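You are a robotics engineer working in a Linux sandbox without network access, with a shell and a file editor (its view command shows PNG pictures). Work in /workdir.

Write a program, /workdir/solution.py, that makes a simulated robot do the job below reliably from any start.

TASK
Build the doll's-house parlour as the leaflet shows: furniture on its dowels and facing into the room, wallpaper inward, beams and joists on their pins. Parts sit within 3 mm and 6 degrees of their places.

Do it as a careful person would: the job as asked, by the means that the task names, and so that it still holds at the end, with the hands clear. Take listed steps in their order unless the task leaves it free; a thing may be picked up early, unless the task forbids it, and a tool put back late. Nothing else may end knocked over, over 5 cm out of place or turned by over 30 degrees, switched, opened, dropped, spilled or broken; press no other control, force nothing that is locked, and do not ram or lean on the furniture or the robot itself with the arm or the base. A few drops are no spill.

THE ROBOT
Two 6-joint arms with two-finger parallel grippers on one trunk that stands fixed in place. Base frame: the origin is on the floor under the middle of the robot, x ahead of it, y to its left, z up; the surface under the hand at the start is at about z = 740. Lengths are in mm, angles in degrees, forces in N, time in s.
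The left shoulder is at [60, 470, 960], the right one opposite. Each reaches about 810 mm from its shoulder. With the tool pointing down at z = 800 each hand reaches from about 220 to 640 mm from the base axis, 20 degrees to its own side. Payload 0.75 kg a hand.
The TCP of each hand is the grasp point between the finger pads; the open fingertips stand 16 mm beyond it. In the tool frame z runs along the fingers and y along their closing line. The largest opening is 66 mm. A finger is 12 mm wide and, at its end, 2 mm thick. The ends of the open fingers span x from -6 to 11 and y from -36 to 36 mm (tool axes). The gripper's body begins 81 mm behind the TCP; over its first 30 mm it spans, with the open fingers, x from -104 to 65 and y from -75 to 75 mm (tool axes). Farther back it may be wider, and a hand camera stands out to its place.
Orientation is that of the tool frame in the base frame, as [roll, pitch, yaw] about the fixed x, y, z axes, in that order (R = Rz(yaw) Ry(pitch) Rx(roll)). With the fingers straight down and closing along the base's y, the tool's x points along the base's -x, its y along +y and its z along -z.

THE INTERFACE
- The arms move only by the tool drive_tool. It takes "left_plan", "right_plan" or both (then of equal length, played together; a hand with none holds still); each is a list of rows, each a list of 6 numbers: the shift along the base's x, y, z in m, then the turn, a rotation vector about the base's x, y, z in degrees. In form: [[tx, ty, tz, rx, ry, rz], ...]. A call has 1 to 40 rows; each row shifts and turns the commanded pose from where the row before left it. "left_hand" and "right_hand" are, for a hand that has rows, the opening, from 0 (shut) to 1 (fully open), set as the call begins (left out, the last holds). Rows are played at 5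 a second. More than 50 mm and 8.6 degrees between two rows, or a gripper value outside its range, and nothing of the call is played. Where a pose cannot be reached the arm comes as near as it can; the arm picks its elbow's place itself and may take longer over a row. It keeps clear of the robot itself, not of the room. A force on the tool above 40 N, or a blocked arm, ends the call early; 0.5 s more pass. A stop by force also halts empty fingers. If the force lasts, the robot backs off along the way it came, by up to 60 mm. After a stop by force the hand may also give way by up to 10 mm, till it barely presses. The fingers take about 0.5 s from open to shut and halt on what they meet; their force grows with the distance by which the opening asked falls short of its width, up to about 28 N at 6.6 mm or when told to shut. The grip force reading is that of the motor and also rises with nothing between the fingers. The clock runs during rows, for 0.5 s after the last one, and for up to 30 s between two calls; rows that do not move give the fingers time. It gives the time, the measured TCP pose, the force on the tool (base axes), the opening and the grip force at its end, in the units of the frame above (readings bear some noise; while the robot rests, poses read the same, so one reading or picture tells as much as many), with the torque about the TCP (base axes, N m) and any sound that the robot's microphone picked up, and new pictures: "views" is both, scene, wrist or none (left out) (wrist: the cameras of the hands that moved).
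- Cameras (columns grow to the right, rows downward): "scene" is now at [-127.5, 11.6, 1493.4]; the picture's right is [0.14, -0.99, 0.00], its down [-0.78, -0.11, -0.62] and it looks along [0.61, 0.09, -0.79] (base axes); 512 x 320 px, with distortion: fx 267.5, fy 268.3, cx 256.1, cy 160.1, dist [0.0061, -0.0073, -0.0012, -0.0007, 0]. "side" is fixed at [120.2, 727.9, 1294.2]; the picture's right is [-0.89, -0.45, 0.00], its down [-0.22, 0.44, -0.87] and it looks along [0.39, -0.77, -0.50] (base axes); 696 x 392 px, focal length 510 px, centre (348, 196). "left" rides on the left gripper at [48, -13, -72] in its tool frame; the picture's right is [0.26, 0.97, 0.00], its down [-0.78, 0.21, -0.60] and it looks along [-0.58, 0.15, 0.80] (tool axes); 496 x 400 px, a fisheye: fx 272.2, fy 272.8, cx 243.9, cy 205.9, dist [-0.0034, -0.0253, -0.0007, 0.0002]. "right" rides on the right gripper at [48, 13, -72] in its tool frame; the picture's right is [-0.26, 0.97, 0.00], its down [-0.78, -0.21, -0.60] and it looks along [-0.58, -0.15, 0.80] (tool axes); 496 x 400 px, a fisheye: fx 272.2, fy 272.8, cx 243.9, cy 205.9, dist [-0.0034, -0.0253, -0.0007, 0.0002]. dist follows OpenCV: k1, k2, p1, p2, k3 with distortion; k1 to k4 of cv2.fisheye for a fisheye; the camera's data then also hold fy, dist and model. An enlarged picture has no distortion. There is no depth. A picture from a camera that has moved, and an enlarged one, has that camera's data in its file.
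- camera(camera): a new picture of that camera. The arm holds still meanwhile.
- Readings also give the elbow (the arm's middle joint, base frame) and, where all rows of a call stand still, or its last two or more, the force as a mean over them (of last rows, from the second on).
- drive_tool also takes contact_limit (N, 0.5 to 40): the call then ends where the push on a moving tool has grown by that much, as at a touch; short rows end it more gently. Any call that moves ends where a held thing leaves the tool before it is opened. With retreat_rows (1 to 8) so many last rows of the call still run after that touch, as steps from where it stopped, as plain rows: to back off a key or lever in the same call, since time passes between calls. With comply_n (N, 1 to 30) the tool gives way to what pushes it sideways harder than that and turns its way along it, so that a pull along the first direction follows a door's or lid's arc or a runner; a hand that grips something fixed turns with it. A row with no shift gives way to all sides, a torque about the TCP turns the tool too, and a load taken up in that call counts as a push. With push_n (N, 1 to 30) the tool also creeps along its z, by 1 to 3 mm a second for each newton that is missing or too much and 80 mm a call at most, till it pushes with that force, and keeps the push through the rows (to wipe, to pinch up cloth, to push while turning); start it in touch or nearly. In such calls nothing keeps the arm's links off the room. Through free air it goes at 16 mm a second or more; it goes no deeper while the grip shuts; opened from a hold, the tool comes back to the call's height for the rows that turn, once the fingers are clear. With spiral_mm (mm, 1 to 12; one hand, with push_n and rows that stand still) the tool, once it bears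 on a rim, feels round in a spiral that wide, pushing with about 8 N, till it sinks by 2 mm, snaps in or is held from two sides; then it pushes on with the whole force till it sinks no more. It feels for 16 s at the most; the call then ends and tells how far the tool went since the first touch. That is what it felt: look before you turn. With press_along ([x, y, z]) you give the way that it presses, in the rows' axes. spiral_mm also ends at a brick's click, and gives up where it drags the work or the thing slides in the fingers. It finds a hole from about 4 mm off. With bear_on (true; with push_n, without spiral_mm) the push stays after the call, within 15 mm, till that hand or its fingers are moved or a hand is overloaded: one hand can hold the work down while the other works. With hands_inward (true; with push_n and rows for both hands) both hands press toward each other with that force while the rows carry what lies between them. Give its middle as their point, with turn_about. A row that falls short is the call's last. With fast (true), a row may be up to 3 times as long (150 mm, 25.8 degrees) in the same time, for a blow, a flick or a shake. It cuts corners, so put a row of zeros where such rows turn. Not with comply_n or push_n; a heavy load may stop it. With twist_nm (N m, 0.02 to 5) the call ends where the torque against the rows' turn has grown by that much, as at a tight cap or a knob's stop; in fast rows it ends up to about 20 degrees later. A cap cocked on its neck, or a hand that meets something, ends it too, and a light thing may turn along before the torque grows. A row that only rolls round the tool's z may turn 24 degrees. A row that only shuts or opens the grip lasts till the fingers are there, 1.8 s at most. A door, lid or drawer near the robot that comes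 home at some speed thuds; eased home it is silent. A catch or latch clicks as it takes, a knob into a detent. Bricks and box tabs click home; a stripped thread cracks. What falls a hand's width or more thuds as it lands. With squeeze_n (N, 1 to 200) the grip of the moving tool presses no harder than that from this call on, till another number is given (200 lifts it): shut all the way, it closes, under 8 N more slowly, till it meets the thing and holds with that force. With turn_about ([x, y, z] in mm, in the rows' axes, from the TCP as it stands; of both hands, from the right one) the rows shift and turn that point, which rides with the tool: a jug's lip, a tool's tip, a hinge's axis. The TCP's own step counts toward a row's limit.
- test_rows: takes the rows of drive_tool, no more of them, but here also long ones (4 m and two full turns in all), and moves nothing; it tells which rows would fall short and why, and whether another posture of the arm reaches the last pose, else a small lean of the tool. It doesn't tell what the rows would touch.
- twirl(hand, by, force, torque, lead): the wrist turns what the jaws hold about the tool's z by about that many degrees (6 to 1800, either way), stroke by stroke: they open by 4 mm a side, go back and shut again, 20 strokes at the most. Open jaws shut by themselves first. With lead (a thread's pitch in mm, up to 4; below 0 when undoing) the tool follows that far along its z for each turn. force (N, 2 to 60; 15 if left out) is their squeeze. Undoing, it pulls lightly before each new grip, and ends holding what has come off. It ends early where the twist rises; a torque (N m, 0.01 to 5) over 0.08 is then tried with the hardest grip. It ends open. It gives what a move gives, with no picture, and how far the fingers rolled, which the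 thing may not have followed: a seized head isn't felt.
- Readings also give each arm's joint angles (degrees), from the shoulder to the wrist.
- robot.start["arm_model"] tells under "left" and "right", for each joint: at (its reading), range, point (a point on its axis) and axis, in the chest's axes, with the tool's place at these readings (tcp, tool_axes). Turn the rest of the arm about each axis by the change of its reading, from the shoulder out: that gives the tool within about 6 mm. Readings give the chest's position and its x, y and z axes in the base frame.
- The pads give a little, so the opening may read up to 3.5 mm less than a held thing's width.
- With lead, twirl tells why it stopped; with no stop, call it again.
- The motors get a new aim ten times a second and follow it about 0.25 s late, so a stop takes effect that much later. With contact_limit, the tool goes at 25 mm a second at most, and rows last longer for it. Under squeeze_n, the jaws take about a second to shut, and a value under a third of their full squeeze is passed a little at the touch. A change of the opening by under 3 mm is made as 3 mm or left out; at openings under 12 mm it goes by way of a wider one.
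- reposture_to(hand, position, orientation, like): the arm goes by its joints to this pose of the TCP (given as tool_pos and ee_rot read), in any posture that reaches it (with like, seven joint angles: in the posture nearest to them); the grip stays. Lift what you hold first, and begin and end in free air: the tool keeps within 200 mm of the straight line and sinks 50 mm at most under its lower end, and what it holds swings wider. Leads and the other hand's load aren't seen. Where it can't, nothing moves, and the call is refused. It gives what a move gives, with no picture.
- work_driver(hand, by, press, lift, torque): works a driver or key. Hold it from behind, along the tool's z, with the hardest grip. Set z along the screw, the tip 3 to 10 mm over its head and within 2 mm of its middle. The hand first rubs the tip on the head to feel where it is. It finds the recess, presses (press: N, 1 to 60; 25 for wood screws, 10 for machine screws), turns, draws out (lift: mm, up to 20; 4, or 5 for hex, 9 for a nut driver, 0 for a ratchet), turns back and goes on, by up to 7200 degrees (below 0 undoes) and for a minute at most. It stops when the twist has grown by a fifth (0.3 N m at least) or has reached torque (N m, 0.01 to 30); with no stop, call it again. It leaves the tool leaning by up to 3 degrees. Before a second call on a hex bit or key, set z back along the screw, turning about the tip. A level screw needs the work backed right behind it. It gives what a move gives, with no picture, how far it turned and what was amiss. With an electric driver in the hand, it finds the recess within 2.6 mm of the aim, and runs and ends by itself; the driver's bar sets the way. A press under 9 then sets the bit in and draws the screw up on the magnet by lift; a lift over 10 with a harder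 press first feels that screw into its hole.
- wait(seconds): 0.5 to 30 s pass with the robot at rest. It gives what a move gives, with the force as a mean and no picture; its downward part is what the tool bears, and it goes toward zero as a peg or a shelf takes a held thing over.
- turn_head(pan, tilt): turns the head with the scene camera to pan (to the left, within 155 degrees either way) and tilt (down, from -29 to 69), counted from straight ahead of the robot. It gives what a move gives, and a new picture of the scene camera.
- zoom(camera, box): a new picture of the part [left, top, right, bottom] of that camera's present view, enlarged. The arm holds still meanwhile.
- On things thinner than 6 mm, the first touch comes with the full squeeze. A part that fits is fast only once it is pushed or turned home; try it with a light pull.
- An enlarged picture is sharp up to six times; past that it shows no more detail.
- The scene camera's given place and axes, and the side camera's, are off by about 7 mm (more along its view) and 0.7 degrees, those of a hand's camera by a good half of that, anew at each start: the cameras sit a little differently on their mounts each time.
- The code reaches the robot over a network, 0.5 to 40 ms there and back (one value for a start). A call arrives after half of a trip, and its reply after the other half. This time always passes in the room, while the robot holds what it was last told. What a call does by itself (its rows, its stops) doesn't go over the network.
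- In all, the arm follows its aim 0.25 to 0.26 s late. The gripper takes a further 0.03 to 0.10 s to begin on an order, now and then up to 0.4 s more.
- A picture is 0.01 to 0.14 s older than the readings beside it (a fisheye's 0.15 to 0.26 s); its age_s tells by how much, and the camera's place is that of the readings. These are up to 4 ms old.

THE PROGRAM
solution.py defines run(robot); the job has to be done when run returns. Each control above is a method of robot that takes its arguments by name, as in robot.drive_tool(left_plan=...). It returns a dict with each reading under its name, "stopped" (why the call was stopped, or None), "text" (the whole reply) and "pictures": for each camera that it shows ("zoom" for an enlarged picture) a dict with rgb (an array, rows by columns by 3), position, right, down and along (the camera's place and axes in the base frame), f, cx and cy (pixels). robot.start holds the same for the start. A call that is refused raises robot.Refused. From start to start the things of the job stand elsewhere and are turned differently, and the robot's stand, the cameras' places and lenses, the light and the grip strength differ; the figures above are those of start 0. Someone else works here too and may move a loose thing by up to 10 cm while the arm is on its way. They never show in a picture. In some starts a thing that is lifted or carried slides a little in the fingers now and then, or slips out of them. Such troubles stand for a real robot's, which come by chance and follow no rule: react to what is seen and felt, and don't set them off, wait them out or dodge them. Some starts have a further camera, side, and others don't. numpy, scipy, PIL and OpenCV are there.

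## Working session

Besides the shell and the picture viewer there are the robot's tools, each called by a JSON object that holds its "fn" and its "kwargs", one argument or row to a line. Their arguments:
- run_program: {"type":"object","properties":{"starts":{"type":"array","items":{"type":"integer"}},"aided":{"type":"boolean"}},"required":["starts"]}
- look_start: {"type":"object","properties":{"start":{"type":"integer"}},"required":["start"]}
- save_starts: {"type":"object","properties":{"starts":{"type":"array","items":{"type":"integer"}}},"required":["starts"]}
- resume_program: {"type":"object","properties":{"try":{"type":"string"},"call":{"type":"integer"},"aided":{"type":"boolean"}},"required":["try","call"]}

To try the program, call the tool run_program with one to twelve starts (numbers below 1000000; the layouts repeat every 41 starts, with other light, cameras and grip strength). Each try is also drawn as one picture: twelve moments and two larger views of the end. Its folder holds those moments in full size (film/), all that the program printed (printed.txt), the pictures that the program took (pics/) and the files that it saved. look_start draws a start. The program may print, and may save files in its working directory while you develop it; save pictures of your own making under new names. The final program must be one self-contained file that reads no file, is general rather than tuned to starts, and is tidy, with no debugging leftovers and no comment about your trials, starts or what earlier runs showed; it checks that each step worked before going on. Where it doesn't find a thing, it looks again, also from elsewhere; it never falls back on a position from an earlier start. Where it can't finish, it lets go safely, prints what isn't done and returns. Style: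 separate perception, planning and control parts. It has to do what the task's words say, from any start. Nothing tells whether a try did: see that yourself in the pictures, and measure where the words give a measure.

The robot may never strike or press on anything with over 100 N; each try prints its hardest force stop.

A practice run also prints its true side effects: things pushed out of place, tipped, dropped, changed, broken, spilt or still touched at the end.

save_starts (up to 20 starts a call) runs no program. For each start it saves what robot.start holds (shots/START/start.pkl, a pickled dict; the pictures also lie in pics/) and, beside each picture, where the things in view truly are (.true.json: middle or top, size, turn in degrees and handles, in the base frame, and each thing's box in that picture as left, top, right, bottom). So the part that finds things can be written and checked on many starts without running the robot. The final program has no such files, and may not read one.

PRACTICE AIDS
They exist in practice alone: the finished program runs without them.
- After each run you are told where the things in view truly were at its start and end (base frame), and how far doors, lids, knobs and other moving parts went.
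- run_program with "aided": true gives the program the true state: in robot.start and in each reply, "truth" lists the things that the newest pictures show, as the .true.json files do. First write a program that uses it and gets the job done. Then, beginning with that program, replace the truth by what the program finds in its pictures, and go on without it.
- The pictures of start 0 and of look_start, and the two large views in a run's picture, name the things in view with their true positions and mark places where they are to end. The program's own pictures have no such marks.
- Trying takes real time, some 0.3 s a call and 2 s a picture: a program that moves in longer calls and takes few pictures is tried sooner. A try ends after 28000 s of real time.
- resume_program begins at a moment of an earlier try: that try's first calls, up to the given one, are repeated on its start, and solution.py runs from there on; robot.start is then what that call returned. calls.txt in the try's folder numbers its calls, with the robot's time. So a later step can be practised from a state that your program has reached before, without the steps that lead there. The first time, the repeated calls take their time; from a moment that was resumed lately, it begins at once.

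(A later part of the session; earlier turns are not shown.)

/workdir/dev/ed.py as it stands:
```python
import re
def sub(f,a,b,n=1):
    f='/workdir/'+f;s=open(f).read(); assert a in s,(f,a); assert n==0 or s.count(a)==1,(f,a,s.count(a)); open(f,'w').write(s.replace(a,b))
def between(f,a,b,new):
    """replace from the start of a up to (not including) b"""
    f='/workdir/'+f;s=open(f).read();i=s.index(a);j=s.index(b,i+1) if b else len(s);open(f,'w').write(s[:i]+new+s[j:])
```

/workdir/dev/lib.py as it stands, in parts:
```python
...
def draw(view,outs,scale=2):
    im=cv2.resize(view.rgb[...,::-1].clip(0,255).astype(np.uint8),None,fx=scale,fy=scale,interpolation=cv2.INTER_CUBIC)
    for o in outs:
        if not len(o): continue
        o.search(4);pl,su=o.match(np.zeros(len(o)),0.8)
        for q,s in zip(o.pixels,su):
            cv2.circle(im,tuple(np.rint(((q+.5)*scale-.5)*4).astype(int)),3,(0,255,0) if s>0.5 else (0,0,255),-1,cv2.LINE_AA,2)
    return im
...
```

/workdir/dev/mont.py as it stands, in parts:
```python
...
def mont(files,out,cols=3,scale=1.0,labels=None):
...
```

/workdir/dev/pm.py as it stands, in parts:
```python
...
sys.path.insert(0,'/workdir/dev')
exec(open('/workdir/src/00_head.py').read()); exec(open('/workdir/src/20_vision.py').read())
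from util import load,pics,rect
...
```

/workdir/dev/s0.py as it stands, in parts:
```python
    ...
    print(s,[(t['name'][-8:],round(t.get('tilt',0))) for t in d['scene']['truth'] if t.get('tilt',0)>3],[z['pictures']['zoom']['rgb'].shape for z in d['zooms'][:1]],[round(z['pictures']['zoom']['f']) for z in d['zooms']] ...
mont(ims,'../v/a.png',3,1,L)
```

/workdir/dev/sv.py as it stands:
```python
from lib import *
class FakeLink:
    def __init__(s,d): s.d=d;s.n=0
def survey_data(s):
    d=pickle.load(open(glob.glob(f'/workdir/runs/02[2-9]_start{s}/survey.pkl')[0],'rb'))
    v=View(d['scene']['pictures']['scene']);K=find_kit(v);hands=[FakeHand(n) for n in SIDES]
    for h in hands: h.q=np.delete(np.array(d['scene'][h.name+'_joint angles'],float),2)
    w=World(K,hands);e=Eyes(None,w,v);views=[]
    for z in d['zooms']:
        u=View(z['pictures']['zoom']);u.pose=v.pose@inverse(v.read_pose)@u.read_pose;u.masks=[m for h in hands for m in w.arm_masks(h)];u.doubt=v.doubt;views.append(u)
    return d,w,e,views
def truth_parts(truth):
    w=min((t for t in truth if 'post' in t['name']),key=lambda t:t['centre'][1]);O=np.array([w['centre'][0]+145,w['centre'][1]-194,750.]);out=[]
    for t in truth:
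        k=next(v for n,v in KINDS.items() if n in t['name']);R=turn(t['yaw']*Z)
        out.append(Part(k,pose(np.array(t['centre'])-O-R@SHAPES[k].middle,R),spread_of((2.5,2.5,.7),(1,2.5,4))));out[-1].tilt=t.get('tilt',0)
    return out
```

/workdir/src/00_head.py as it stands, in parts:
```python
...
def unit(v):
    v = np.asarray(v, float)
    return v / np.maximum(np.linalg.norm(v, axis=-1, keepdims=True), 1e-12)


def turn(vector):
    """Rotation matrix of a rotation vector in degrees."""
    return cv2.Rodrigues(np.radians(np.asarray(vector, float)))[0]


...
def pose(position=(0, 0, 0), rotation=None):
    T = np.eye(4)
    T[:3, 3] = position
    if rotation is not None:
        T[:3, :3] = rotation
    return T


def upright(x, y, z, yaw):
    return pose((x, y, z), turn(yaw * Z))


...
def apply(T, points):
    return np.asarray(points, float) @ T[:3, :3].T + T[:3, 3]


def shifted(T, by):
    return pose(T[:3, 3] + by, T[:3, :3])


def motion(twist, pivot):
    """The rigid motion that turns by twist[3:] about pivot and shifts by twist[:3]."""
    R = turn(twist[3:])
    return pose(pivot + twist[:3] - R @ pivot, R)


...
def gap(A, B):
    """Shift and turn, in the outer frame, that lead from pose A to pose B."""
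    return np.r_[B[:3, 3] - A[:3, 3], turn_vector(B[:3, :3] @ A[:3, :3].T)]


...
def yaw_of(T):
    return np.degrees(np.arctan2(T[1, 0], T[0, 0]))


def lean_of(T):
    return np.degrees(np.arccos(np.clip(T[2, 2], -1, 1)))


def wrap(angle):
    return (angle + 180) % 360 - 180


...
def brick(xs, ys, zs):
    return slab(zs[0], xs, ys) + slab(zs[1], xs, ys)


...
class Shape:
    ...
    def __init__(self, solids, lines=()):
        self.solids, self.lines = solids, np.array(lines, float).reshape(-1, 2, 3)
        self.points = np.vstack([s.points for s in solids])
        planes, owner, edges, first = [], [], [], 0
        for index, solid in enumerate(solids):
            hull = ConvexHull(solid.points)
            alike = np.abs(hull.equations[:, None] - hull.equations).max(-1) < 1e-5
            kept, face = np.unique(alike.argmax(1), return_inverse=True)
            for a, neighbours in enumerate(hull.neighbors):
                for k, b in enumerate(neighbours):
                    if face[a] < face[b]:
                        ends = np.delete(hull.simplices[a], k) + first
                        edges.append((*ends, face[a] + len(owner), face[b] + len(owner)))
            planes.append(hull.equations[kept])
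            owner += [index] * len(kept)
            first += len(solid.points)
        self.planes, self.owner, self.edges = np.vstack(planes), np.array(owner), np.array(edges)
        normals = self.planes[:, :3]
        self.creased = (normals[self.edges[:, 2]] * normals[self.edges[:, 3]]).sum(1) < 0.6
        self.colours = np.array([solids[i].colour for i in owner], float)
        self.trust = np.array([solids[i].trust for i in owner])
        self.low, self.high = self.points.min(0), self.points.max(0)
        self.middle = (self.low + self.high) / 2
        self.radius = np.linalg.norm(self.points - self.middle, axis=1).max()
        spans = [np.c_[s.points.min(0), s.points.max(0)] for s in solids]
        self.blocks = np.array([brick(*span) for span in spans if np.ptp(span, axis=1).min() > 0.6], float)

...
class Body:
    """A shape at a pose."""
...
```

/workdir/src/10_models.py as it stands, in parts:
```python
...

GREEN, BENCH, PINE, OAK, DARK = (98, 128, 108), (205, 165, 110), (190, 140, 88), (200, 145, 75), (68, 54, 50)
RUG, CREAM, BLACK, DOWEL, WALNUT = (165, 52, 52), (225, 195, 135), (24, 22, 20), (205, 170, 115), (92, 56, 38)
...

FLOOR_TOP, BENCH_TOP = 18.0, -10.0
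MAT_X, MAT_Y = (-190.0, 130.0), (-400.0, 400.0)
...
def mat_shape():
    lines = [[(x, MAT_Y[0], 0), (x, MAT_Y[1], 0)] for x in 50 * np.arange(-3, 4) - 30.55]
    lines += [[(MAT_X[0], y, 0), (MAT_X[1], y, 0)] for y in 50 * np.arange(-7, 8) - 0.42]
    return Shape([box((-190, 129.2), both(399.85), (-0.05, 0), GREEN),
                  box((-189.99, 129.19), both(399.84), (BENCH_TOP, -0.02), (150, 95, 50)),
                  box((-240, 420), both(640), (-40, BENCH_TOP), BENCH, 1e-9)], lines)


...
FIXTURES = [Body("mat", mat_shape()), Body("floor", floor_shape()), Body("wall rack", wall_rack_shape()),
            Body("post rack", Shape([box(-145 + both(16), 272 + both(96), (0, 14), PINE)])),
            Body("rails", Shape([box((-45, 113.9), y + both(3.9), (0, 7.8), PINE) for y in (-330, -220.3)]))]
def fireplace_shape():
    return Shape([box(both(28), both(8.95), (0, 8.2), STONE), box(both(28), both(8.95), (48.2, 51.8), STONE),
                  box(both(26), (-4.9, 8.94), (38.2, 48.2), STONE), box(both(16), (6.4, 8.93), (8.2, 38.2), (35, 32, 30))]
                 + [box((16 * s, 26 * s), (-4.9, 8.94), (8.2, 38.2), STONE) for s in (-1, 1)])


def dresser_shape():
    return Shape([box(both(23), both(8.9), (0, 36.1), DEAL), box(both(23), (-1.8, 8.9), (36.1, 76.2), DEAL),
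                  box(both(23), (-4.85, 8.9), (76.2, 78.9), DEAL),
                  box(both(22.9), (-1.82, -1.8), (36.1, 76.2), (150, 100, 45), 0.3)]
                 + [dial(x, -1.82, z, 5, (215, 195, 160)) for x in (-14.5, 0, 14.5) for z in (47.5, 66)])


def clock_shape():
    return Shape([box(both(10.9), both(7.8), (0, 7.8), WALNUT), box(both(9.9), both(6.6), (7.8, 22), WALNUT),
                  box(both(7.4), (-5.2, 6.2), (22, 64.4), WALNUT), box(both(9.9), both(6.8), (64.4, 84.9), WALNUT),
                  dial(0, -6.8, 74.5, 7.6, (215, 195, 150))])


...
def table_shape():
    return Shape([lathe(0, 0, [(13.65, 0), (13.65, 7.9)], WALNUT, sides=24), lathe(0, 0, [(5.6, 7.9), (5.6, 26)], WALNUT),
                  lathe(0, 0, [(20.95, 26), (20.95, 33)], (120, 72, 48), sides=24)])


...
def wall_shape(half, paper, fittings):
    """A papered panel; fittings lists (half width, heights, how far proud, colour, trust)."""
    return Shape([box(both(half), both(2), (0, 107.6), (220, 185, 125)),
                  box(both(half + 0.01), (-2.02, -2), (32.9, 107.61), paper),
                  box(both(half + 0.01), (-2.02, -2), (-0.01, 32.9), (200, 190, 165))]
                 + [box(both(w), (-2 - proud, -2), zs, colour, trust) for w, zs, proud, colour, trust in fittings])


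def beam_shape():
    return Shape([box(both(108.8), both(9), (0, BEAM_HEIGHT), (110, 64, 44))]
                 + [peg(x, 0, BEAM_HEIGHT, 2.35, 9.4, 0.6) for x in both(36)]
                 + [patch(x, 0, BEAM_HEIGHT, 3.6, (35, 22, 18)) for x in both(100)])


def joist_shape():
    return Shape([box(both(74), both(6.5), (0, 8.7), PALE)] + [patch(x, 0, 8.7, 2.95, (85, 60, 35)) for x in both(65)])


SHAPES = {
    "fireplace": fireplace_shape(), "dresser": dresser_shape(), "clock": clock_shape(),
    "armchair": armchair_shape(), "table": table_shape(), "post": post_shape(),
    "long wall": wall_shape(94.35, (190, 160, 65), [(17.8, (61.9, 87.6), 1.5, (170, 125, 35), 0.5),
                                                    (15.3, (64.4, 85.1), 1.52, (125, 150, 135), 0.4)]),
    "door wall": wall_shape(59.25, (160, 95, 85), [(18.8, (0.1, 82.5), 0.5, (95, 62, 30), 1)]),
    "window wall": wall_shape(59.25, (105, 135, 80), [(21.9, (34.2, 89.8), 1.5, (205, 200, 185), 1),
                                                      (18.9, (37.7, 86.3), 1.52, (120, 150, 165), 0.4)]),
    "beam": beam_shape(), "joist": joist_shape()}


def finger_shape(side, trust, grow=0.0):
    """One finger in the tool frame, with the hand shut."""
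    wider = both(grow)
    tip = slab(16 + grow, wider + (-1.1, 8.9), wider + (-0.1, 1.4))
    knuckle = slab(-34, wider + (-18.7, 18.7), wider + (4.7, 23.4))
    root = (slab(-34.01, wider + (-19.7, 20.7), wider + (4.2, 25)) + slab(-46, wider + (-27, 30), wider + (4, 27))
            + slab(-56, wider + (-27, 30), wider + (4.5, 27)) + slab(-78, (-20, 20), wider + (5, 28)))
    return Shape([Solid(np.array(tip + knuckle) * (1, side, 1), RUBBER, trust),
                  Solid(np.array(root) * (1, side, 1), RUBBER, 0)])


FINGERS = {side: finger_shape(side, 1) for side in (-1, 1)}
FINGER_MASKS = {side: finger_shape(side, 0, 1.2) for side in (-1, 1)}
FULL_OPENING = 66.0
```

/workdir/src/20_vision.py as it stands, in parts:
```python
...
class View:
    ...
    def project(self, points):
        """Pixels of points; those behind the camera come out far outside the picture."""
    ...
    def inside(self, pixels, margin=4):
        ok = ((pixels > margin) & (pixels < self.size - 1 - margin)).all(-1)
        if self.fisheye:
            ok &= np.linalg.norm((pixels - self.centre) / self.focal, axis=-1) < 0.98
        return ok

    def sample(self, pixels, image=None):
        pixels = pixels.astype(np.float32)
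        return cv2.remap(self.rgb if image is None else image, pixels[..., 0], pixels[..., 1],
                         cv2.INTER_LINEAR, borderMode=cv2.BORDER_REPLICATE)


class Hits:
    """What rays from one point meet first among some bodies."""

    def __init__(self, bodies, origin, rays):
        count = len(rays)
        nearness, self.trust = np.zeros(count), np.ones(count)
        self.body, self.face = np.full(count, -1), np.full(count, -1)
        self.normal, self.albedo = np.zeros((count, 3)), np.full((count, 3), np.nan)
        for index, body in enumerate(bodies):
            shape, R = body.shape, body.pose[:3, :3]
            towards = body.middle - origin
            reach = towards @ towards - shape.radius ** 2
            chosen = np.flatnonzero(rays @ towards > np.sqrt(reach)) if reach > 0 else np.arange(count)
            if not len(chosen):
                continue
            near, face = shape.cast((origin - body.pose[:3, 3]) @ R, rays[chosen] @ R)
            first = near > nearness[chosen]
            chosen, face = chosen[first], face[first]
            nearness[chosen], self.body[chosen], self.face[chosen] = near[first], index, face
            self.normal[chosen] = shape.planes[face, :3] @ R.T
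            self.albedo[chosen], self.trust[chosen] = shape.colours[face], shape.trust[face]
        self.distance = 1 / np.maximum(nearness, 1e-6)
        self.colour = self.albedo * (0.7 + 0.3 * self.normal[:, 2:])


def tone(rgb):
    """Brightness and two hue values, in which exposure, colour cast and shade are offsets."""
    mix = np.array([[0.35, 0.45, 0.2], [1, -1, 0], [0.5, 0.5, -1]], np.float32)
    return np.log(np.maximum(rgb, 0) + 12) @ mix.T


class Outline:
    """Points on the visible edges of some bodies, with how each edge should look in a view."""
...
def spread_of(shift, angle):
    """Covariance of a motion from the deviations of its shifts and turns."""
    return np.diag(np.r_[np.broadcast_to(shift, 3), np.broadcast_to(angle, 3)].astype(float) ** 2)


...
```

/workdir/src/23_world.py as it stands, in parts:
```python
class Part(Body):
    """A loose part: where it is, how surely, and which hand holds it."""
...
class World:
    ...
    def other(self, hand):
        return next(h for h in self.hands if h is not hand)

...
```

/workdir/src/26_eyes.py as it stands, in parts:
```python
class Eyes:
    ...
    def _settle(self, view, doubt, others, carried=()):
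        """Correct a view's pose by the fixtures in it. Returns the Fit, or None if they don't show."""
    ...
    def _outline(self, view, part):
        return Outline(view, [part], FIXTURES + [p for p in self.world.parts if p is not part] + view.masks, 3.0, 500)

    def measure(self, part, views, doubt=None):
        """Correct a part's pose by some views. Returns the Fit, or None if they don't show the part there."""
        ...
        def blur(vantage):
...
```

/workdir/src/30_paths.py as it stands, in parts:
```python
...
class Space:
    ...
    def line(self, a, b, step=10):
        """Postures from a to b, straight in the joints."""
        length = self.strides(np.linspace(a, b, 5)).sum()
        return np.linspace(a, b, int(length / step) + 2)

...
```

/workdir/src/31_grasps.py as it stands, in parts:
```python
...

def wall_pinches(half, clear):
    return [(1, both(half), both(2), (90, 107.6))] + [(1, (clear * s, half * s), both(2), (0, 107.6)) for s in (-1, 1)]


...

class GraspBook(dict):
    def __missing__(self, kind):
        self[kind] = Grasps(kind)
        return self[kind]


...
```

```bash
cd /workdir/dev; cat > s2.py <<'E'
from sv import *
import collections
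acc=collections.defaultdict(list)
for s in (1,3,8,14,28,7):
    d,w,e,views=survey_data(s);w.parts=truth_parts(d['scene']['truth'])
    for v in views[3:]:
        f=e._settle(v,e.head_view.doubt,w.parts+v.masks);acc['fix'].append((f.share if f else 0,0))
    for p in w.parts:
        if p.tilt>4: continue
        v=min(views[3:],key=lambda v:np.linalg.norm(v.project(p.middle)-v.size/2));P=p.pose
        f=e.measure(p,[v]);acc[p.name].append((f.share,np.linalg.norm(gap(P,p.pose)[:3])) if f else (0,0))
for k,x in acc.items(): print(k,np.mean(x,0),end='; ')
E
python s2.py; echo; python - <<'E'
from ed import *
between('src/10_models.py','GREEN, BENCH','FLOOR_TOP, BENCH_TOP','''GREEN, BENCH, PINE, OAK, DARK = (98, 128, 108), (180, 160, 106), (164, 138, 88), (202, 165, 90), (78, 70, 58)
RUG, CREAM, BLACK, DOWEL, WALNUT = (164, 71, 63), (215, 208, 148), (18, 17, 14), (205, 188, 130), (98, 71, 46)
PALE, WHITE, BLUE, RUBBER = (210, 196, 135), (220, 232, 208), (58, 77, 108), (30, 29, 26)

''')
f='src/10_models.py'
for a,b in [('STONE','WHITE'),('DEAL','PALE'),('(150, 95, 50)','(150, 110, 60)'),('(35, 32, 30)','(36, 36, 32)'),('(150, 100, 45)','(125, 115, 75)'),('(215, 195, 160)','WHITE'),('(215, 195, 150)','WHITE'),
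  ('(120, 72, 48)','(108, 80, 56)'),('(220, 185, 125)','PALE'),('(200, 190, 165)','(205, 215, 190)'),('(110, 64, 44)','WALNUT'),('(35, 22, 18)','(30, 24, 18)'),('(85, 60, 35)','(78, 66, 40)'),
  ('(190, 160, 65)','(232, 222, 128)'),('(170, 125, 35)','(200, 165, 65)'),('(125, 150, 135)','(135, 175, 155)'),('(160, 95, 85)','(215, 166, 152)'),('(95, 62, 30)','(102, 88, 62)'),
  ('(105, 135, 80)','(134, 177, 135)'),('(205, 200, 185)','WHITE'),('(120, 150, 165)','(125, 170, 195)')]: sub(f,a,b,0)
sub('src/20_vision.py','self.albedo * (0.7 + 0.3 * self.normal[:, 2:])','self.albedo * (SHADE + (1 - SHADE) * np.maximum(self.normal[:, 2:], 0))')
sub('src/20_vision.py','class Hits:','SHADE = np.array([0.58, 0.56, 0.5])\n\n\nclass Hits:')
E
python s2.py
```

```text
fix [0.82 0.  ]; fireplace [0.74 0.3 ]; dresser [0.67 0.44]; clock [0.81 0.41]; table [0.71 0.3 ]; armchair [0.78 0.34]; post [0.57 0.51]; long wall [0.82 3.15]; window wall [0.8 3.5]; door wall [0.85 0.68]; beam [0.7  0.44]; joist [0.69 0.45]; 
fix [0.84 0.  ]; fireplace [0.78 0.29]; dresser [0.74 0.43]; clock [0.83 0.41]; table [0.73 0.31]; armchair [0.81 0.37]; post [0.6  0.51]; long wall [0.83 3.21]; window wall [0.81 3.45]; door wall [0.85 0.71]; beam [0.73 0.46]; joist [0.7  0.44]; 
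```

```bash
cd /workdir; cat > src/25_search.py <<'E'


# ======================================================================================
# Perception: finding parts wherever and however they lie
# ======================================================================================

def resting_turns(kind):
    """The rotations in which a part can rest on a level surface, one of each set that look alike."""
    shape, kept = SHAPES[kind], np.zeros((0, 3, 3))
    planes = np.unique(ConvexHull(shape.points).equations.round(5), axis=0)
    step = min(np.degrees(9 / shape.radius), 15)
    for plane in sorted(planes, key=lambda p: p[2]):
        height = -plane[:3] @ shape.centre - plane[3]
        slant = np.linalg.norm(np.cross(planes[:, :3], plane[:3]), axis=1)
        margins = -(planes[:, :3] @ (shape.centre + height * plane[:3]) + planes[:, 3])[slant > 0.01] / slant[slant > 0.01]
        if margins.min() > 0.08 * height:
            down = Rotation.align_vectors([-Z], [plane[:3]])[0].as_matrix()
            for yaw in np.linspace(0, 360, 4 * int(90 / step + 1), endpoint=False):
                alike = turn(yaw * Z) @ down @ SYMMETRIES[kind][:, :3, :3]
                if not (np.einsum("aij,bij->ab", kept, alike) > 1 + 2 * np.cos(np.radians(0.7 * step))).any():
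                    kept = np.vstack([kept, alike[:1]])
    return kept


RESTING_TURNS = Book(resting_turns)


def surface(bodies, xy, way=1):
    """Heights at which some bodies are first met from above (or from below); nan where they aren't."""
    eye = np.r_[xy.mean(0), 4000 * way]
    rays = unit(np.c_[xy, np.zeros(len(xy))] - eye)
    hits = Hits(bodies, eye, rays)
    return np.where(hits.body >= 0, eye[2] + hits.distance * rays[:, 2], np.nan)


def settled(shape, at, ground, tipping=0.0):
    """The poses into which a part would sink on the ground; more than one if it is near tipping."""
    corners, centre = apply(at, shape.points), apply(at, shape.centre)
    low, high = corners.min(0), corners.max(0)
    xy = np.array(list(itertools.product(*[np.arange(low[k] + 0.4, high[k], 1.7) for k in (0, 1)])))
    lift = np.nan_to_num(surface(ground, xy), nan=BENCH_TOP) - surface([Body("", shape, at)], xy, -1)
    cloud = np.c_[xy - centre[:2], lift][np.isfinite(lift)]
    planes = ConvexHull(np.vstack([cloud, cloud[::7] - 99 * Z]), qhull_options="QJ").equations
    planes = planes[planes[:, 2] > 0.85]
    poses = [shifted(at, cloud[:, 2].max() * Z)] if not len(planes) else []
    for offset in tipping * np.array([(0, 0), (1, 0), (-1, 0), (0, 1), (0, -1)] if len(planes) else np.zeros((0, 2))):
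        plane = planes[(-(planes[:, :2] @ offset + planes[:, 3]) / planes[:, 2]).argmin()]
        tilt = np.degrees(np.cross(Z, plane[:3])) if plane[2] < 0.9995 else np.zeros(3)
        rest = motion(np.r_[0, 0, -plane[3] / plane[2], tilt], centre) @ at
        if all(np.linalg.norm(gap(rest, other)) > 4 for other in poses):
            poses.append(rest)
    return poses


def likeness(seen, expected):
    """From 0 to 1: how well tones match, allowing for light and shade."""
    light = np.maximum(np.abs(seen[..., 0] - expected[..., 0] + 0.12) - 0.33, 0) / 0.25
    warmth = seen[..., 1:] - expected[..., 1:]
    return np.exp(-0.5 * (light ** 2 + (warmth[..., 0] / 0.075) ** 2 + ((warmth[..., 1] - warmth[..., 0]) / 0.1) ** 2))


class Evidence:
    """What a view shows beyond the things already known, for trying out guesses at a part's pose."""

    DIRECTIONS = np.array([(np.cos(a), np.sin(a)) for a in np.arange(8) * np.pi / 8], np.float32)

    def __init__(self, view, known):
        self.view, size = view, tuple(view.size.tolist())
        grid = np.stack(np.meshgrid(*[np.arange(0.5, n, 2) for n in size]), -1)
        hits = Hits(list(known) + view.masks, view.pose[:3, 3], view.rays(grid.reshape(-1, 2)))

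        def image(values):
            return cv2.resize(np.float32(values).reshape(*grid.shape[:2], -1), size, interpolation=cv2.INTER_NEAREST)

        tones = tone(cv2.GaussianBlur(view.rgb, (0, 0), 0.9)).astype(np.float32)
        self.tones, expected = tones, tone(hits.colour)
        misfit = view.sample(grid, tones).reshape(-1, 3) - expected
        on_mat, on_bench = ((hits.albedo == colour).all(1) & (hits.normal[:, 2] > 0.9) for colour in (GREEN, BENCH))
        tint = np.median(misfit[on_mat if on_mat.sum() > 300 else hits.body >= 0], 0)
        if on_bench.sum() > 300:
            expected[on_bench] += np.median(misfit[on_bench], 0) - tint
        self.tones, expected = tones - np.float32(tint), image(np.nan_to_num(expected))
        near = [np.roll(expected, shift, (0, 1)) for shift in ((0, 0), (2, 0), (-2, 0), (0, 2), (0, -2))]
        self.explained = np.max([likeness(self.tones, tones) for tones in near], 0)
        self.shaded = np.maximum(self.explained, 0.6 * likeness(self.tones, expected + np.float32((-0.6, 0.01, 0.02))))
        self.depth = image(np.where(hits.trust > 0, hits.distance, 0) * view.inside(grid.reshape(-1, 2)))
        self.on_ground = image((hits.body >= 0) & (hits.trust > 0) & (hits.normal[:, 2] > -0.5))
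        self.known_edges = cv2.dilate(np.float32(np.abs(cv2.Laplacian(expected, -1)).max(2) > 0.1), np.ones((5, 5)))
        slopes = np.stack([cv2.Sobel(tones * np.float32((1, 1.5, 1)), -1, *order) for order in ((1, 0), (0, 1))], -1) / 8
        power = ((slopes @ self.DIRECTIONS.T) ** 2).sum(2)
        total = (slopes ** 2).sum((2, 3))[..., None] + 1e-9
        self.edges = np.float32((power / total) ** 3 * total / (total + 0.035 ** 2) * (1 - 0.4 * self.known_edges[..., None]))
        self.widened = {}

    def _scale(self, point):
        return self.view.focal[0] / np.linalg.norm(point - self.view.pose[:3, 3])

    def at_height(self, pixels, height):
        rays, eye = self.view.rays(pixels), self.view.pose[:3, 3]
        return eye + rays * (height - eye[2]) / np.minimum(rays[..., 2:], -0.05)

    def spots(self, shape, count):
        """(Strength, point) where something of a part's colours shows that nothing known accounts for."""
        colours = np.unique(shape.colours, axis=0)
        fits = np.max([likeness(self.tones, tone(c * shade)) for c in colours for shade in (1, SHADE)], 0)
        busy = cv2.blur(self.edges.max(2) * (1 - self.known_edges), (5, 5))
        strange = np.maximum(1 - self.shaded, 1.5 * np.maximum(busy - 0.25, 0)) * self.on_ground
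        scale = self._scale(self.at_height(self.view.size / 2, 0))
        heat, found = cv2.GaussianBlur(np.float32(fits * strange), (0, 0), 9 * scale), []
        for _ in range(count):
            _, strength, _, pixel = cv2.minMaxLoc(heat)
            found.append((strength, self.at_height(pixel, 10)))
            cv2.circle(heat, pixel, int(0.9 * shape.radius * scale), 0, -1)
        return found

    def test(self, shape, at, reach=0.0, step=1.0):
        """The best (score, pose) of a part moved across the view by up to reach mm, at steps of that size."""
        view, body = self.view, Body("", shape, at)
        scale, corners = self._scale(body.middle), view.project(apply(at, shape.points))
        if not view.inside(corners, -reach * scale).any() or corners.min() < -2000:
            return 0.0, at
        pitch = shape.radius / 11
        outline = Outline(view, [body], (), max(pitch * scale, 2), 160)
        inner = np.stack(np.meshgrid(*[np.arange(a, b, pitch * scale) for a, b in zip(corners.min(0), corners.max(0))]), -1).reshape(-1, 2)
        hits = Hits([body], view.pose[:3, 3], view.rays(inner))
        inner, distance, tones = inner[hits.body == 0], hits.distance[hits.body == 0], tone(hits.colour[hits.body == 0])
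        steps = np.arange(-(reach // step), reach // step + 1) * step * scale
        shifts = np.stack(np.meshgrid(steps, steps), -1).reshape(-1, 1, 2)
        width = 2 * int(0.6 * step * scale + 0.7) + 1
        if width not in self.widened:
            self.widened[width] = cv2.dilate(self.edges, np.ones((width, width)))

        def look(pixels, distances):
            columns, rows = np.clip(np.rint(pixels + shifts), 0, view.size - 1).astype(int).transpose(2, 0, 1)
            return rows, columns, self.depth[rows, columns] > distances - 6 - 0.7 * min(reach, 20)

        rows, columns, seen = look(inner, distance)
        colour = ((likeness(self.tones[rows, columns], np.float32(tones)) - self.shaded[rows, columns]) * seen).sum(1)
        rows, columns, seen = look(outline.pixels, outline.distance)
        edges = self.widened[width][rows, columns, np.abs(outline.across @ self.DIRECTIONS.T).argmax(1)]
        scores = (colour + 1.6 * ((edges - 0.22 - 0.012 * width) * seen) @ np.sqrt(outline.trust)) / 100
        pixel = view.project(body.middle) + shifts[scores.argmax(), 0]
        return scores.max(), shifted(at, self.at_height(pixel, body.middle[2]) - body.middle) if reach else at

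    def guesses(self, kind, spot, ground):
        """The few likeliest poses of a part about some point, each resting on the ground."""
        shape, eye = SHAPES[kind], self.view.pose[:3, 3]
        level = np.nan_to_num(surface(ground, spot[None, :2]), nan=BENCH_TOP)[0].clip(BENCH_TOP, FLOOR_TOP)
        tried = []
        for R in RESTING_TURNS[kind]:
            middle = self.at_height(self.view.project(spot), level + (R @ shape.middle)[2] - (shape.points @ R[2]).min())
            tried.append(self.test(shape, pose(middle - R @ shape.middle, R), 0.75 * shape.radius, max(shape.radius / 18, 2)))
        tried = [self.test(shape, at, shape.radius / 7, 1.2) for _, at in sorted(tried, key=lambda t: -t[0])[:30]]
        found = []
        for _, at in sorted(tried, key=lambda t: -t[0])[:9]:
            for _ in range(2):
                middle = apply(at, shape.middle)
                rise = apply(settled(shape, at, ground)[0], shape.middle)[2] - middle[2]
                at = shifted(at, (eye - middle) * np.clip(rise, -15, 15) / (eye - middle)[2])
            for rest in settled(shape, at, ground, 6):
                found += [self.test(shape, turned, 4, 1) for turned in
                          (motion(np.r_[0, 0, 0, angle * Z], apply(rest, shape.middle)) @ rest for angle in np.array([-1, 0, 1]) * 170 / shape.radius)]
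        return distinct(kind, found, 5)


def difference(kind, A, B):
    """How far a part's corners lie apart at two poses, its symmetries allowed for."""
    shape = SHAPES[kind]
    corners = np.c_[brick(*zip(shape.low, shape.high)), np.ones(8)].T
    return np.linalg.norm(A @ corners - B @ SYMMETRIES[kind] @ corners, axis=1).max(1).min()


def distinct(kind, scored, count):
    """The best of some (score, pose) that differ from each other."""
    kept = []
    for score, at in sorted(scored, key=lambda entry: -entry[0]):
        if len(kept) < count and all(difference(kind, at, other) > 7 for _, other in kept):
            kept.append((score, at))
    return kept
E
python - <<'E'
import sys;sys.path.insert(0,'dev')
from ed import *
between('src/31_grasps.py','TURNS =','def wall_pinches','')
between('src/31_grasps.py','class GraspBook',None,'GRASPS = Book(Grasps)\n')
sub('src/10_models.py','''"joist": joist_shape()}
''','''"joist": joist_shape()}

TURNS = {"table": 24, "post": 4, "beam": 2, "joist": 2}
SYMMETRIES = {kind: np.array([upright(0, 0, 0, 360 * k / TURNS.get(kind, 1)) for k in range(TURNS.get(kind, 1))])
              for kind in SHAPES}


class Book(dict):
    """A table whose entries are worked out when first asked for."""

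    def __init__(self, make):
        super().__init__()
        self.make = make

    def __missing__(self, key):
        self[key] = self.make(key)
        return self[key]
''')
sub('src/00_head.py','planes, owner, edges, first = [], [], [], 0','planes, owner, edges, volumes, first = [], [], [], [], 0')
sub('src/00_head.py','            planes.append(hull.equations[kept])\n','            planes.append(hull.equations[kept])\n            volumes.append(hull.volume)\n')
sub('src/00_head.py','        self.middle = (self.low + self.high) / 2\n','        self.middle = (self.low + self.high) / 2\n        self.centre = np.average([s.points.mean(0) for s in solids], axis=0, weights=volumes)\n')
E
cd dev; cat > s3.py <<'E'
from sv import *
for k in SHAPES: t=time.time();print(k,len(RESTING_TURNS[k]),end='; ')
print()
ims=[];L=[]
for s in map(int,sys.argv[1:]):
    d,w,e,views=survey_data(s);T=truth_parts(d['scene']['truth']);w.parts=[p for p in T if p.name not in('fireplace','dresser','armchair','table')]
    for v in views: e._settle(v,e.head_view.doubt,w.parts+v.masks)
    for kind in ('fireplace','armchair','table','dresser'):
        t=time.time();tp=next(p for p in T if p.name==kind)
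        sp=sorted([x for v in views[:3] for x in Evidence(v,FIXTURES+w.parts).spots(SHAPES[kind],4)],key=lambda x:-x[0])
        dist=[np.linalg.norm(e.head_view.project(x[1])-e.head_view.project(tp.middle))*3.5 for x in sp];k=int(np.argmax(np.array(dist)<32))
        t1=time.time()
        v=min(views[3:],key=lambda v:np.linalg.norm(v.project(tp.middle)-v.size/2));ev=Evidence(v,FIXTURES+w.parts)
        G=ev.guesses(kind,sp[k][1],FIXTURES);t2=time.time();p=Part(kind,G[0][1],None);w.parts.append(p);out=[]
        for sc,at in G:
            p.pose=at;f=e.measure(p,[v],spread_of((2,2,.8),(2,2,4)));out.append((ev.test(p.shape,p.pose)[0] if f else -1,p.pose,f.share if f else 0,sc))
        out.sort(key=lambda o:-o[0]);p.pose=out[0][1]
        print(s,kind,'spot',k,'%.0f'%dist[k],np.array([x[0] for x in sp[:3]]),'sc',np.array([o[0] for o in out if o is out[0] or difference(kind,o[1],p.pose)>7]),'sh %.2f'%out[0][2],'err',(p.middle-tp.middle).round(1),'lean %.0f/%.0f yaw %.0f'%(lean_of(p.pose),tp.tilt,wrap(yaw_of(p.pose)-yaw_of(tp.pose))),'%.1f %.1f %.1f'%(t1-t,t2-t1,time.time()-t2))
        c=v.project(p.middle).astype(int);im=draw(v,[e._outline(v,p)],2);ims.append(np.pad(im,((130,130),(130,130),(0,0)))[2*c[1]+10:2*c[1]+250,2*c[0]+10:2*c[0]+250]);L.append(s)
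mont(ims,'../v/s3_%s.png'%sys.argv[1],8,.8,L)
E
export OMP_NUM_THREADS=1 OPENBLAS_NUM_THREADS=1; python s3.py 1 2 3 8 11 > /tmp/a.txt 2>&1 & python s3.py 14 17 25 28 7 > /tmp/b.txt 2>&1; wait; cat /tmp/a.txt /tmp/b.txt
```

```text
fireplace 168; dresser 216; clock 192; armchair 168; table 30; post 48; long wall 152; door wall 112; window wall 112; beam 240; joist 104; 
1 fireplace spot 0 259 [0.99 0.99 0.98] sc [-1 -1 -1 -1 -1] sh 0.00 err [471.9 -22.  -10.1] lean 0/0 yaw 91 0.5 0.2 0.0
1 armchair spot 2 2 [0.92 0.88 0.84] sc [2.65 1.65 1.57] sh 0.78 err [0.1 0.2 0.2] lean 1/0 yaw -1 0.5 2.8 0.1
1 table spot 0 6 [0.95 0.92 0.56] sc [ 3.45  2.15  2.11  2.1  -1.  ] sh 0.75 err [-0.1 -0.1  0.5] lean 0/0 yaw 96 0.4 0.9 0.1
1 dresser spot 10 12 [0.98 0.98 0.98] sc [2.47 1.49 1.26] sh 0.84 err [-0.1  0.   0.4] lean 0/0 yaw 1 0.4 3.6 0.2
2 fireplace spot 0 78 [0.99 0.99 0.98] sc [ 1.25  1.24  1.12 -1.   -1.  ] sh 0.41 err [133.1   6.7 -10. ] lean 176/0 yaw -155 0.4 3.1 0.2
2 armchair spot 0 4 [0.84 0.8  0.77] sc [2.86 1.95 1.85] sh 0.83 err [ 0.  -0.1 -0.1] lean 0/0 yaw -1 0.4 2.8 0.1
2 table spot 0 8 [0.94 0.9  0.52] sc [ 3.4   2.25  2.05 -1.   -1.  ] sh 0.73 err [-0.1 -0.   0.5] lean 0/0 yaw -57 0.4 0.9 0.1
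2 dresser spot 0 544 [0.98 0.97 0.97] sc [-1 -1 -1 -1 -1] sh 0.00 err [476.7 384.5  30.5] lean 0/90 yaw 175 0.4 0.2 0.0
3 fireplace spot 0 312 [0.99 0.98 0.98] sc [-1 -1 -1 -1 -1] sh 0.00 err [490.1   5.  -10.1] lean 0/0 yaw -42 0.5 0.2 0.0
3 armchair spot 0 4 [0.87 0.65 0.58] sc [3.8  3.03 2.96 2.76] sh 0.80 err [-0.1 -1.  -0.8] lean 18/19 yaw 0 0.5 3.6 0.1
3 table spot 0 6 [0.84 0.81 0.61] sc [ 3.03  2.   -1.   -1.   -1.  ] sh 0.71 err [0.  0.  0.5] lean 0/0 yaw 110 0.4 1.0 0.1
3 dresser spot 0 316 [0.98 0.97 0.97] sc [-1 -1 -1 -1 -1] sh 0.00 err [265.8 244.7  -9.5] lean 0/0 yaw -2 0.5 0.2 0.0
8 fireplace spot 0 255 [0.99 0.99 0.98] sc [-1 -1 -1 -1 -1] sh 0.00 err [392.6  27.5 -10.1] lean 0/0 yaw 132 0.4 0.2 0.0
8 armchair spot 0 3 [0.84 0.7  0.67] sc [2.42 1.7  1.7  1.62] sh 0.84 err [ 0.1 -0.1 -0. ] lean 0/0 yaw -1 0.4 2.7 0.1
8 table spot 0 8 [0.91 0.87 0.63] sc [ 3.44  2.35  1.91  1.85 -1.  ] sh 0.74 err [-0.  -0.1  0.5] lean 0/0 yaw -45 0.4 0.9 0.1
8 dresser spot 0 452 [0.98 0.98 0.98] sc [-1 -1 -1 -1 -1] sh 0.00 err [357.9 363.1  16.5] lean 0/90 yaw 84 0.4 0.2 0.0
11 fireplace spot 10 8 [0.98 0.98 0.97] sc [3.09 2.52 2.49 2.47] sh 0.90 err [-0.1  0.  -0.1] lean 1/0 yaw -0 0.5 3.0 0.1
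11 armchair spot 0 242 [0.85 0.83 0.57] sc [-1 -1 -1 -1 -1] sh 0.00 err [-183.8  232.9  -10.1] lean 0/0 yaw -129 0.4 0.4 0.0
11 table spot 0 13 [0.88 0.85 0.68] sc [1.83 1.69 1.38 1.34] sh 0.76 err [ 0.1 -0.  -0.2] lean 75/75 yaw -154 0.3 1.0 0.1
11 dresser spot 10 17 [0.98 0.98 0.97] sc [1.25 0.82 0.37] sh 0.72 err [-0.1 -0.5 -0.3] lean 90/90 yaw 1 0.5 4.4 0.2
Traceback (most recent call last):
  File "/workdir/dev/s3.py", line 20, in <module>
    mont(ims,'../v/s3_%s.png'%sys.argv[1],8,.8,L)
    ~~~~^^^^^^^^^^^^^^^^^^^^^^^^^^^^^^^^^^^^^^^^^
  File "/workdir/dev/mont.py", line 4, in mont
    if scale!=1: ims=[cv2.resize(i,None,fx=scale,fy=scale,interpolation=cv2.INTER_AREA if scale<1 else cv2.INTER_CUBIC) for i in ims]
                      ~~~~~~~~~~^^^^^^^^^^^^^^^^^^^^^^^^^^^^^^^^^^^^^^^^^^^^^^^^^^^^^^^^^^^^^^^^^^^^^^^^^^^^^^^^^^^^^^^
cv2.error: OpenCV(4.12.0) /io/opencv/modules/imgproc/src/resize.cpp:4208: error: (-215:Assertion failed) !ssize.empty() in function 'resize'

fireplace 168; dresser 216; clock 192; armchair 168; table 30; post 48; long wall 152; door wall 112; window wall 112; beam 240; joist 104; 
14 fireplace spot 0 245 [0.99 0.99 0.99] sc [-1 -1 -1 -1 -1] sh 0.00 err [431.9  47.2 -10.1] lean 0/0 yaw -29 0.5 0.2 0.0
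14 armchair spot 1 4 [0.69 0.69 0.67] sc [2.54 1.93 1.79] sh 0.76 err [ 0.2  0.4 -0.1] lean 89/90 yaw 165 0.5 2.6 0.1
14 table spot 0 5 [0.9  0.87 0.4 ] sc [ 2.91  1.85  1.81  1.57 -1.  ] sh 0.72 err [-0.1  0.   0.6] lean 0/0 yaw 83 0.4 0.8 0.1
14 dresser spot 1 4 [0.99 0.97 0.97] sc [2.47 2.16 2.11 2.07] sh 0.80 err [0.  0.1 0.4] lean 0/0 yaw 1 0.4 3.1 0.1
17 fireplace spot 0 276 [0.99 0.98 0.98] sc [-1 -1 -1 -1 -1] sh 0.00 err [445.7   8.3 -10.1] lean 0/0 yaw 57 0.4 0.2 0.0
17 armchair spot 2 7 [0.89 0.86 0.86] sc [2.85 2.21 2.  ] sh 0.86 err [ 0.2 -0.3 -0. ] lean 0/0 yaw -0 0.4 3.1 0.1
17 table spot 0 8 [0.94 0.92 0.56] sc [ 3.43  2.34  2.24 -1.   -1.  ] sh 0.73 err [-0.  -0.   0.5] lean 0/0 yaw 23 0.4 0.9 0.1
17 dresser spot 0 452 [0.98 0.98 0.98] sc [-1 -1 -1 -1 -1] sh 0.00 err [325.5 398.2  30.5] lean 0/90 yaw 17 0.5 0.2 0.0
25 fireplace spot 10 10 [0.98 0.98 0.98] sc [2.93 2.81 2.78 2.65] sh 0.73 err [-0.2  0.2 -0. ] lean 0/0 yaw -0 0.4 2.9 0.2
25 armchair spot 2 7 [0.85 0.8  0.53] sc [ 1.44  1.37  1.34  0.86 -1.  ] sh 0.55 err [-2.5  0.7 -0.5] lean 19/19 yaw -13 0.5 3.3 0.1
25 table spot 0 6 [0.93 0.9  0.5 ] sc [ 3.21  2.19  2.11  1.93 -1.  ] sh 0.73 err [-0.  -0.1  0.5] lean 0/0 yaw -28 0.5 1.0 0.1
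25 dresser spot 11 22 [0.98 0.98 0.98] sc [1.31 0.41 0.27] sh 0.80 err [-0.5  0.3  0.1] lean 90/90 yaw 0 0.5 4.8 0.2
28 fireplace spot 0 275 [0.99 0.99 0.99] sc [-1 -1 -1 -1 -1] sh 0.00 err [425.5 -63.4 -10.1] lean 0/0 yaw -177 0.4 0.2 0.0
28 armchair spot 0 4 [0.86 0.83 0.8 ] sc [3.13 2.11 2.08] sh 0.87 err [ 0.  -0.3  0.1] lean 0/0 yaw -0 0.4 2.8 0.1
28 table spot 0 6 [0.95 0.91 0.54] sc [ 3.45  2.24  2.21  2.1  -1.  ] sh 0.73 err [-0.1 -0.   0.5] lean 0/0 yaw -72 0.4 0.9 0.1
28 dresser spot 0 380 [0.98 0.98 0.97] sc [-1 -1 -1 -1 -1] sh 0.00 err [351.5 324.6  -9.5] lean 0/0 yaw -155 0.4 0.2 0.0
7 fireplace spot 0 207 [0.99 0.98 0.98] sc [-1 -1 -1 -1 -1] sh 0.00 err [362.9  42.1 -10.1] lean 0/0 yaw 23 0.3 0.2 0.0
7 armchair spot 0 1 [0.8  0.75 0.7 ] sc [ 2.19  1.74  1.66 -1.   -1.  ] sh 0.78 err [-0.2 -0.3  0.1] lean 1/0 yaw 1 0.4 2.8 0.1
7 table spot 0 7 [0.89 0.33 0.33] sc [ 2.98  1.7  -1.   -1.   -1.  ] sh 0.71 err [ 0.1 -0.1  0.5] lean 0/0 yaw -108 0.4 0.7 0.1
7 dresser spot 0 620 [0.98 0.98 0.98] sc [-1 -1 -1 -1 -1] sh 0.00 err [396.  725.4   0.5] lean 0/0 yaw -117 0.4 0.2 0.0
```

```bash
cd /workdir/dev; cat > s4.py <<'E'
from sv import *
ims=[]
for s in (8,17,7):
    d,w,e,views=survey_data(s);v=e.head_view
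    xs,ys=np.meshgrid(np.arange(800,-400,-2.5),np.arange(900,-900,-2.5),indexing='ij')
    im=v.sample(v.project(np.dstack([xs,ys,0*xs-10])))[...,::-1].astype(np.uint8).copy()
    for x in range(-400,800,100): cv2.line(im,(0,int((800-x)/2.5)),(719,int((800-x)/2.5)),(255,0,255) if x==0 else (255,255,0),1);cv2.putText(im,str(x),(0,int((800-x)/2.5)),0,.4,(255,255,255))
    for y in range(-800,900,100): cv2.line(im,(int((900-y)/2.5),0),(int((900-y)/2.5),479),(255,0,255) if y==0 else (255,255,0),1);cv2.putText(im,str(y),(int((900-y)/2.5),475),0,.35,(255,255,255))
    ims.append(im);print(v.pose[:3,3])
mont(ims,'../v/a.png',2,1,[8,17,7])
E
python s4.py
```

```text
[-585.65  -19.41  744.69]
[-678.44  134.56  745.33]
[-736.83   28.46  752.46]
```

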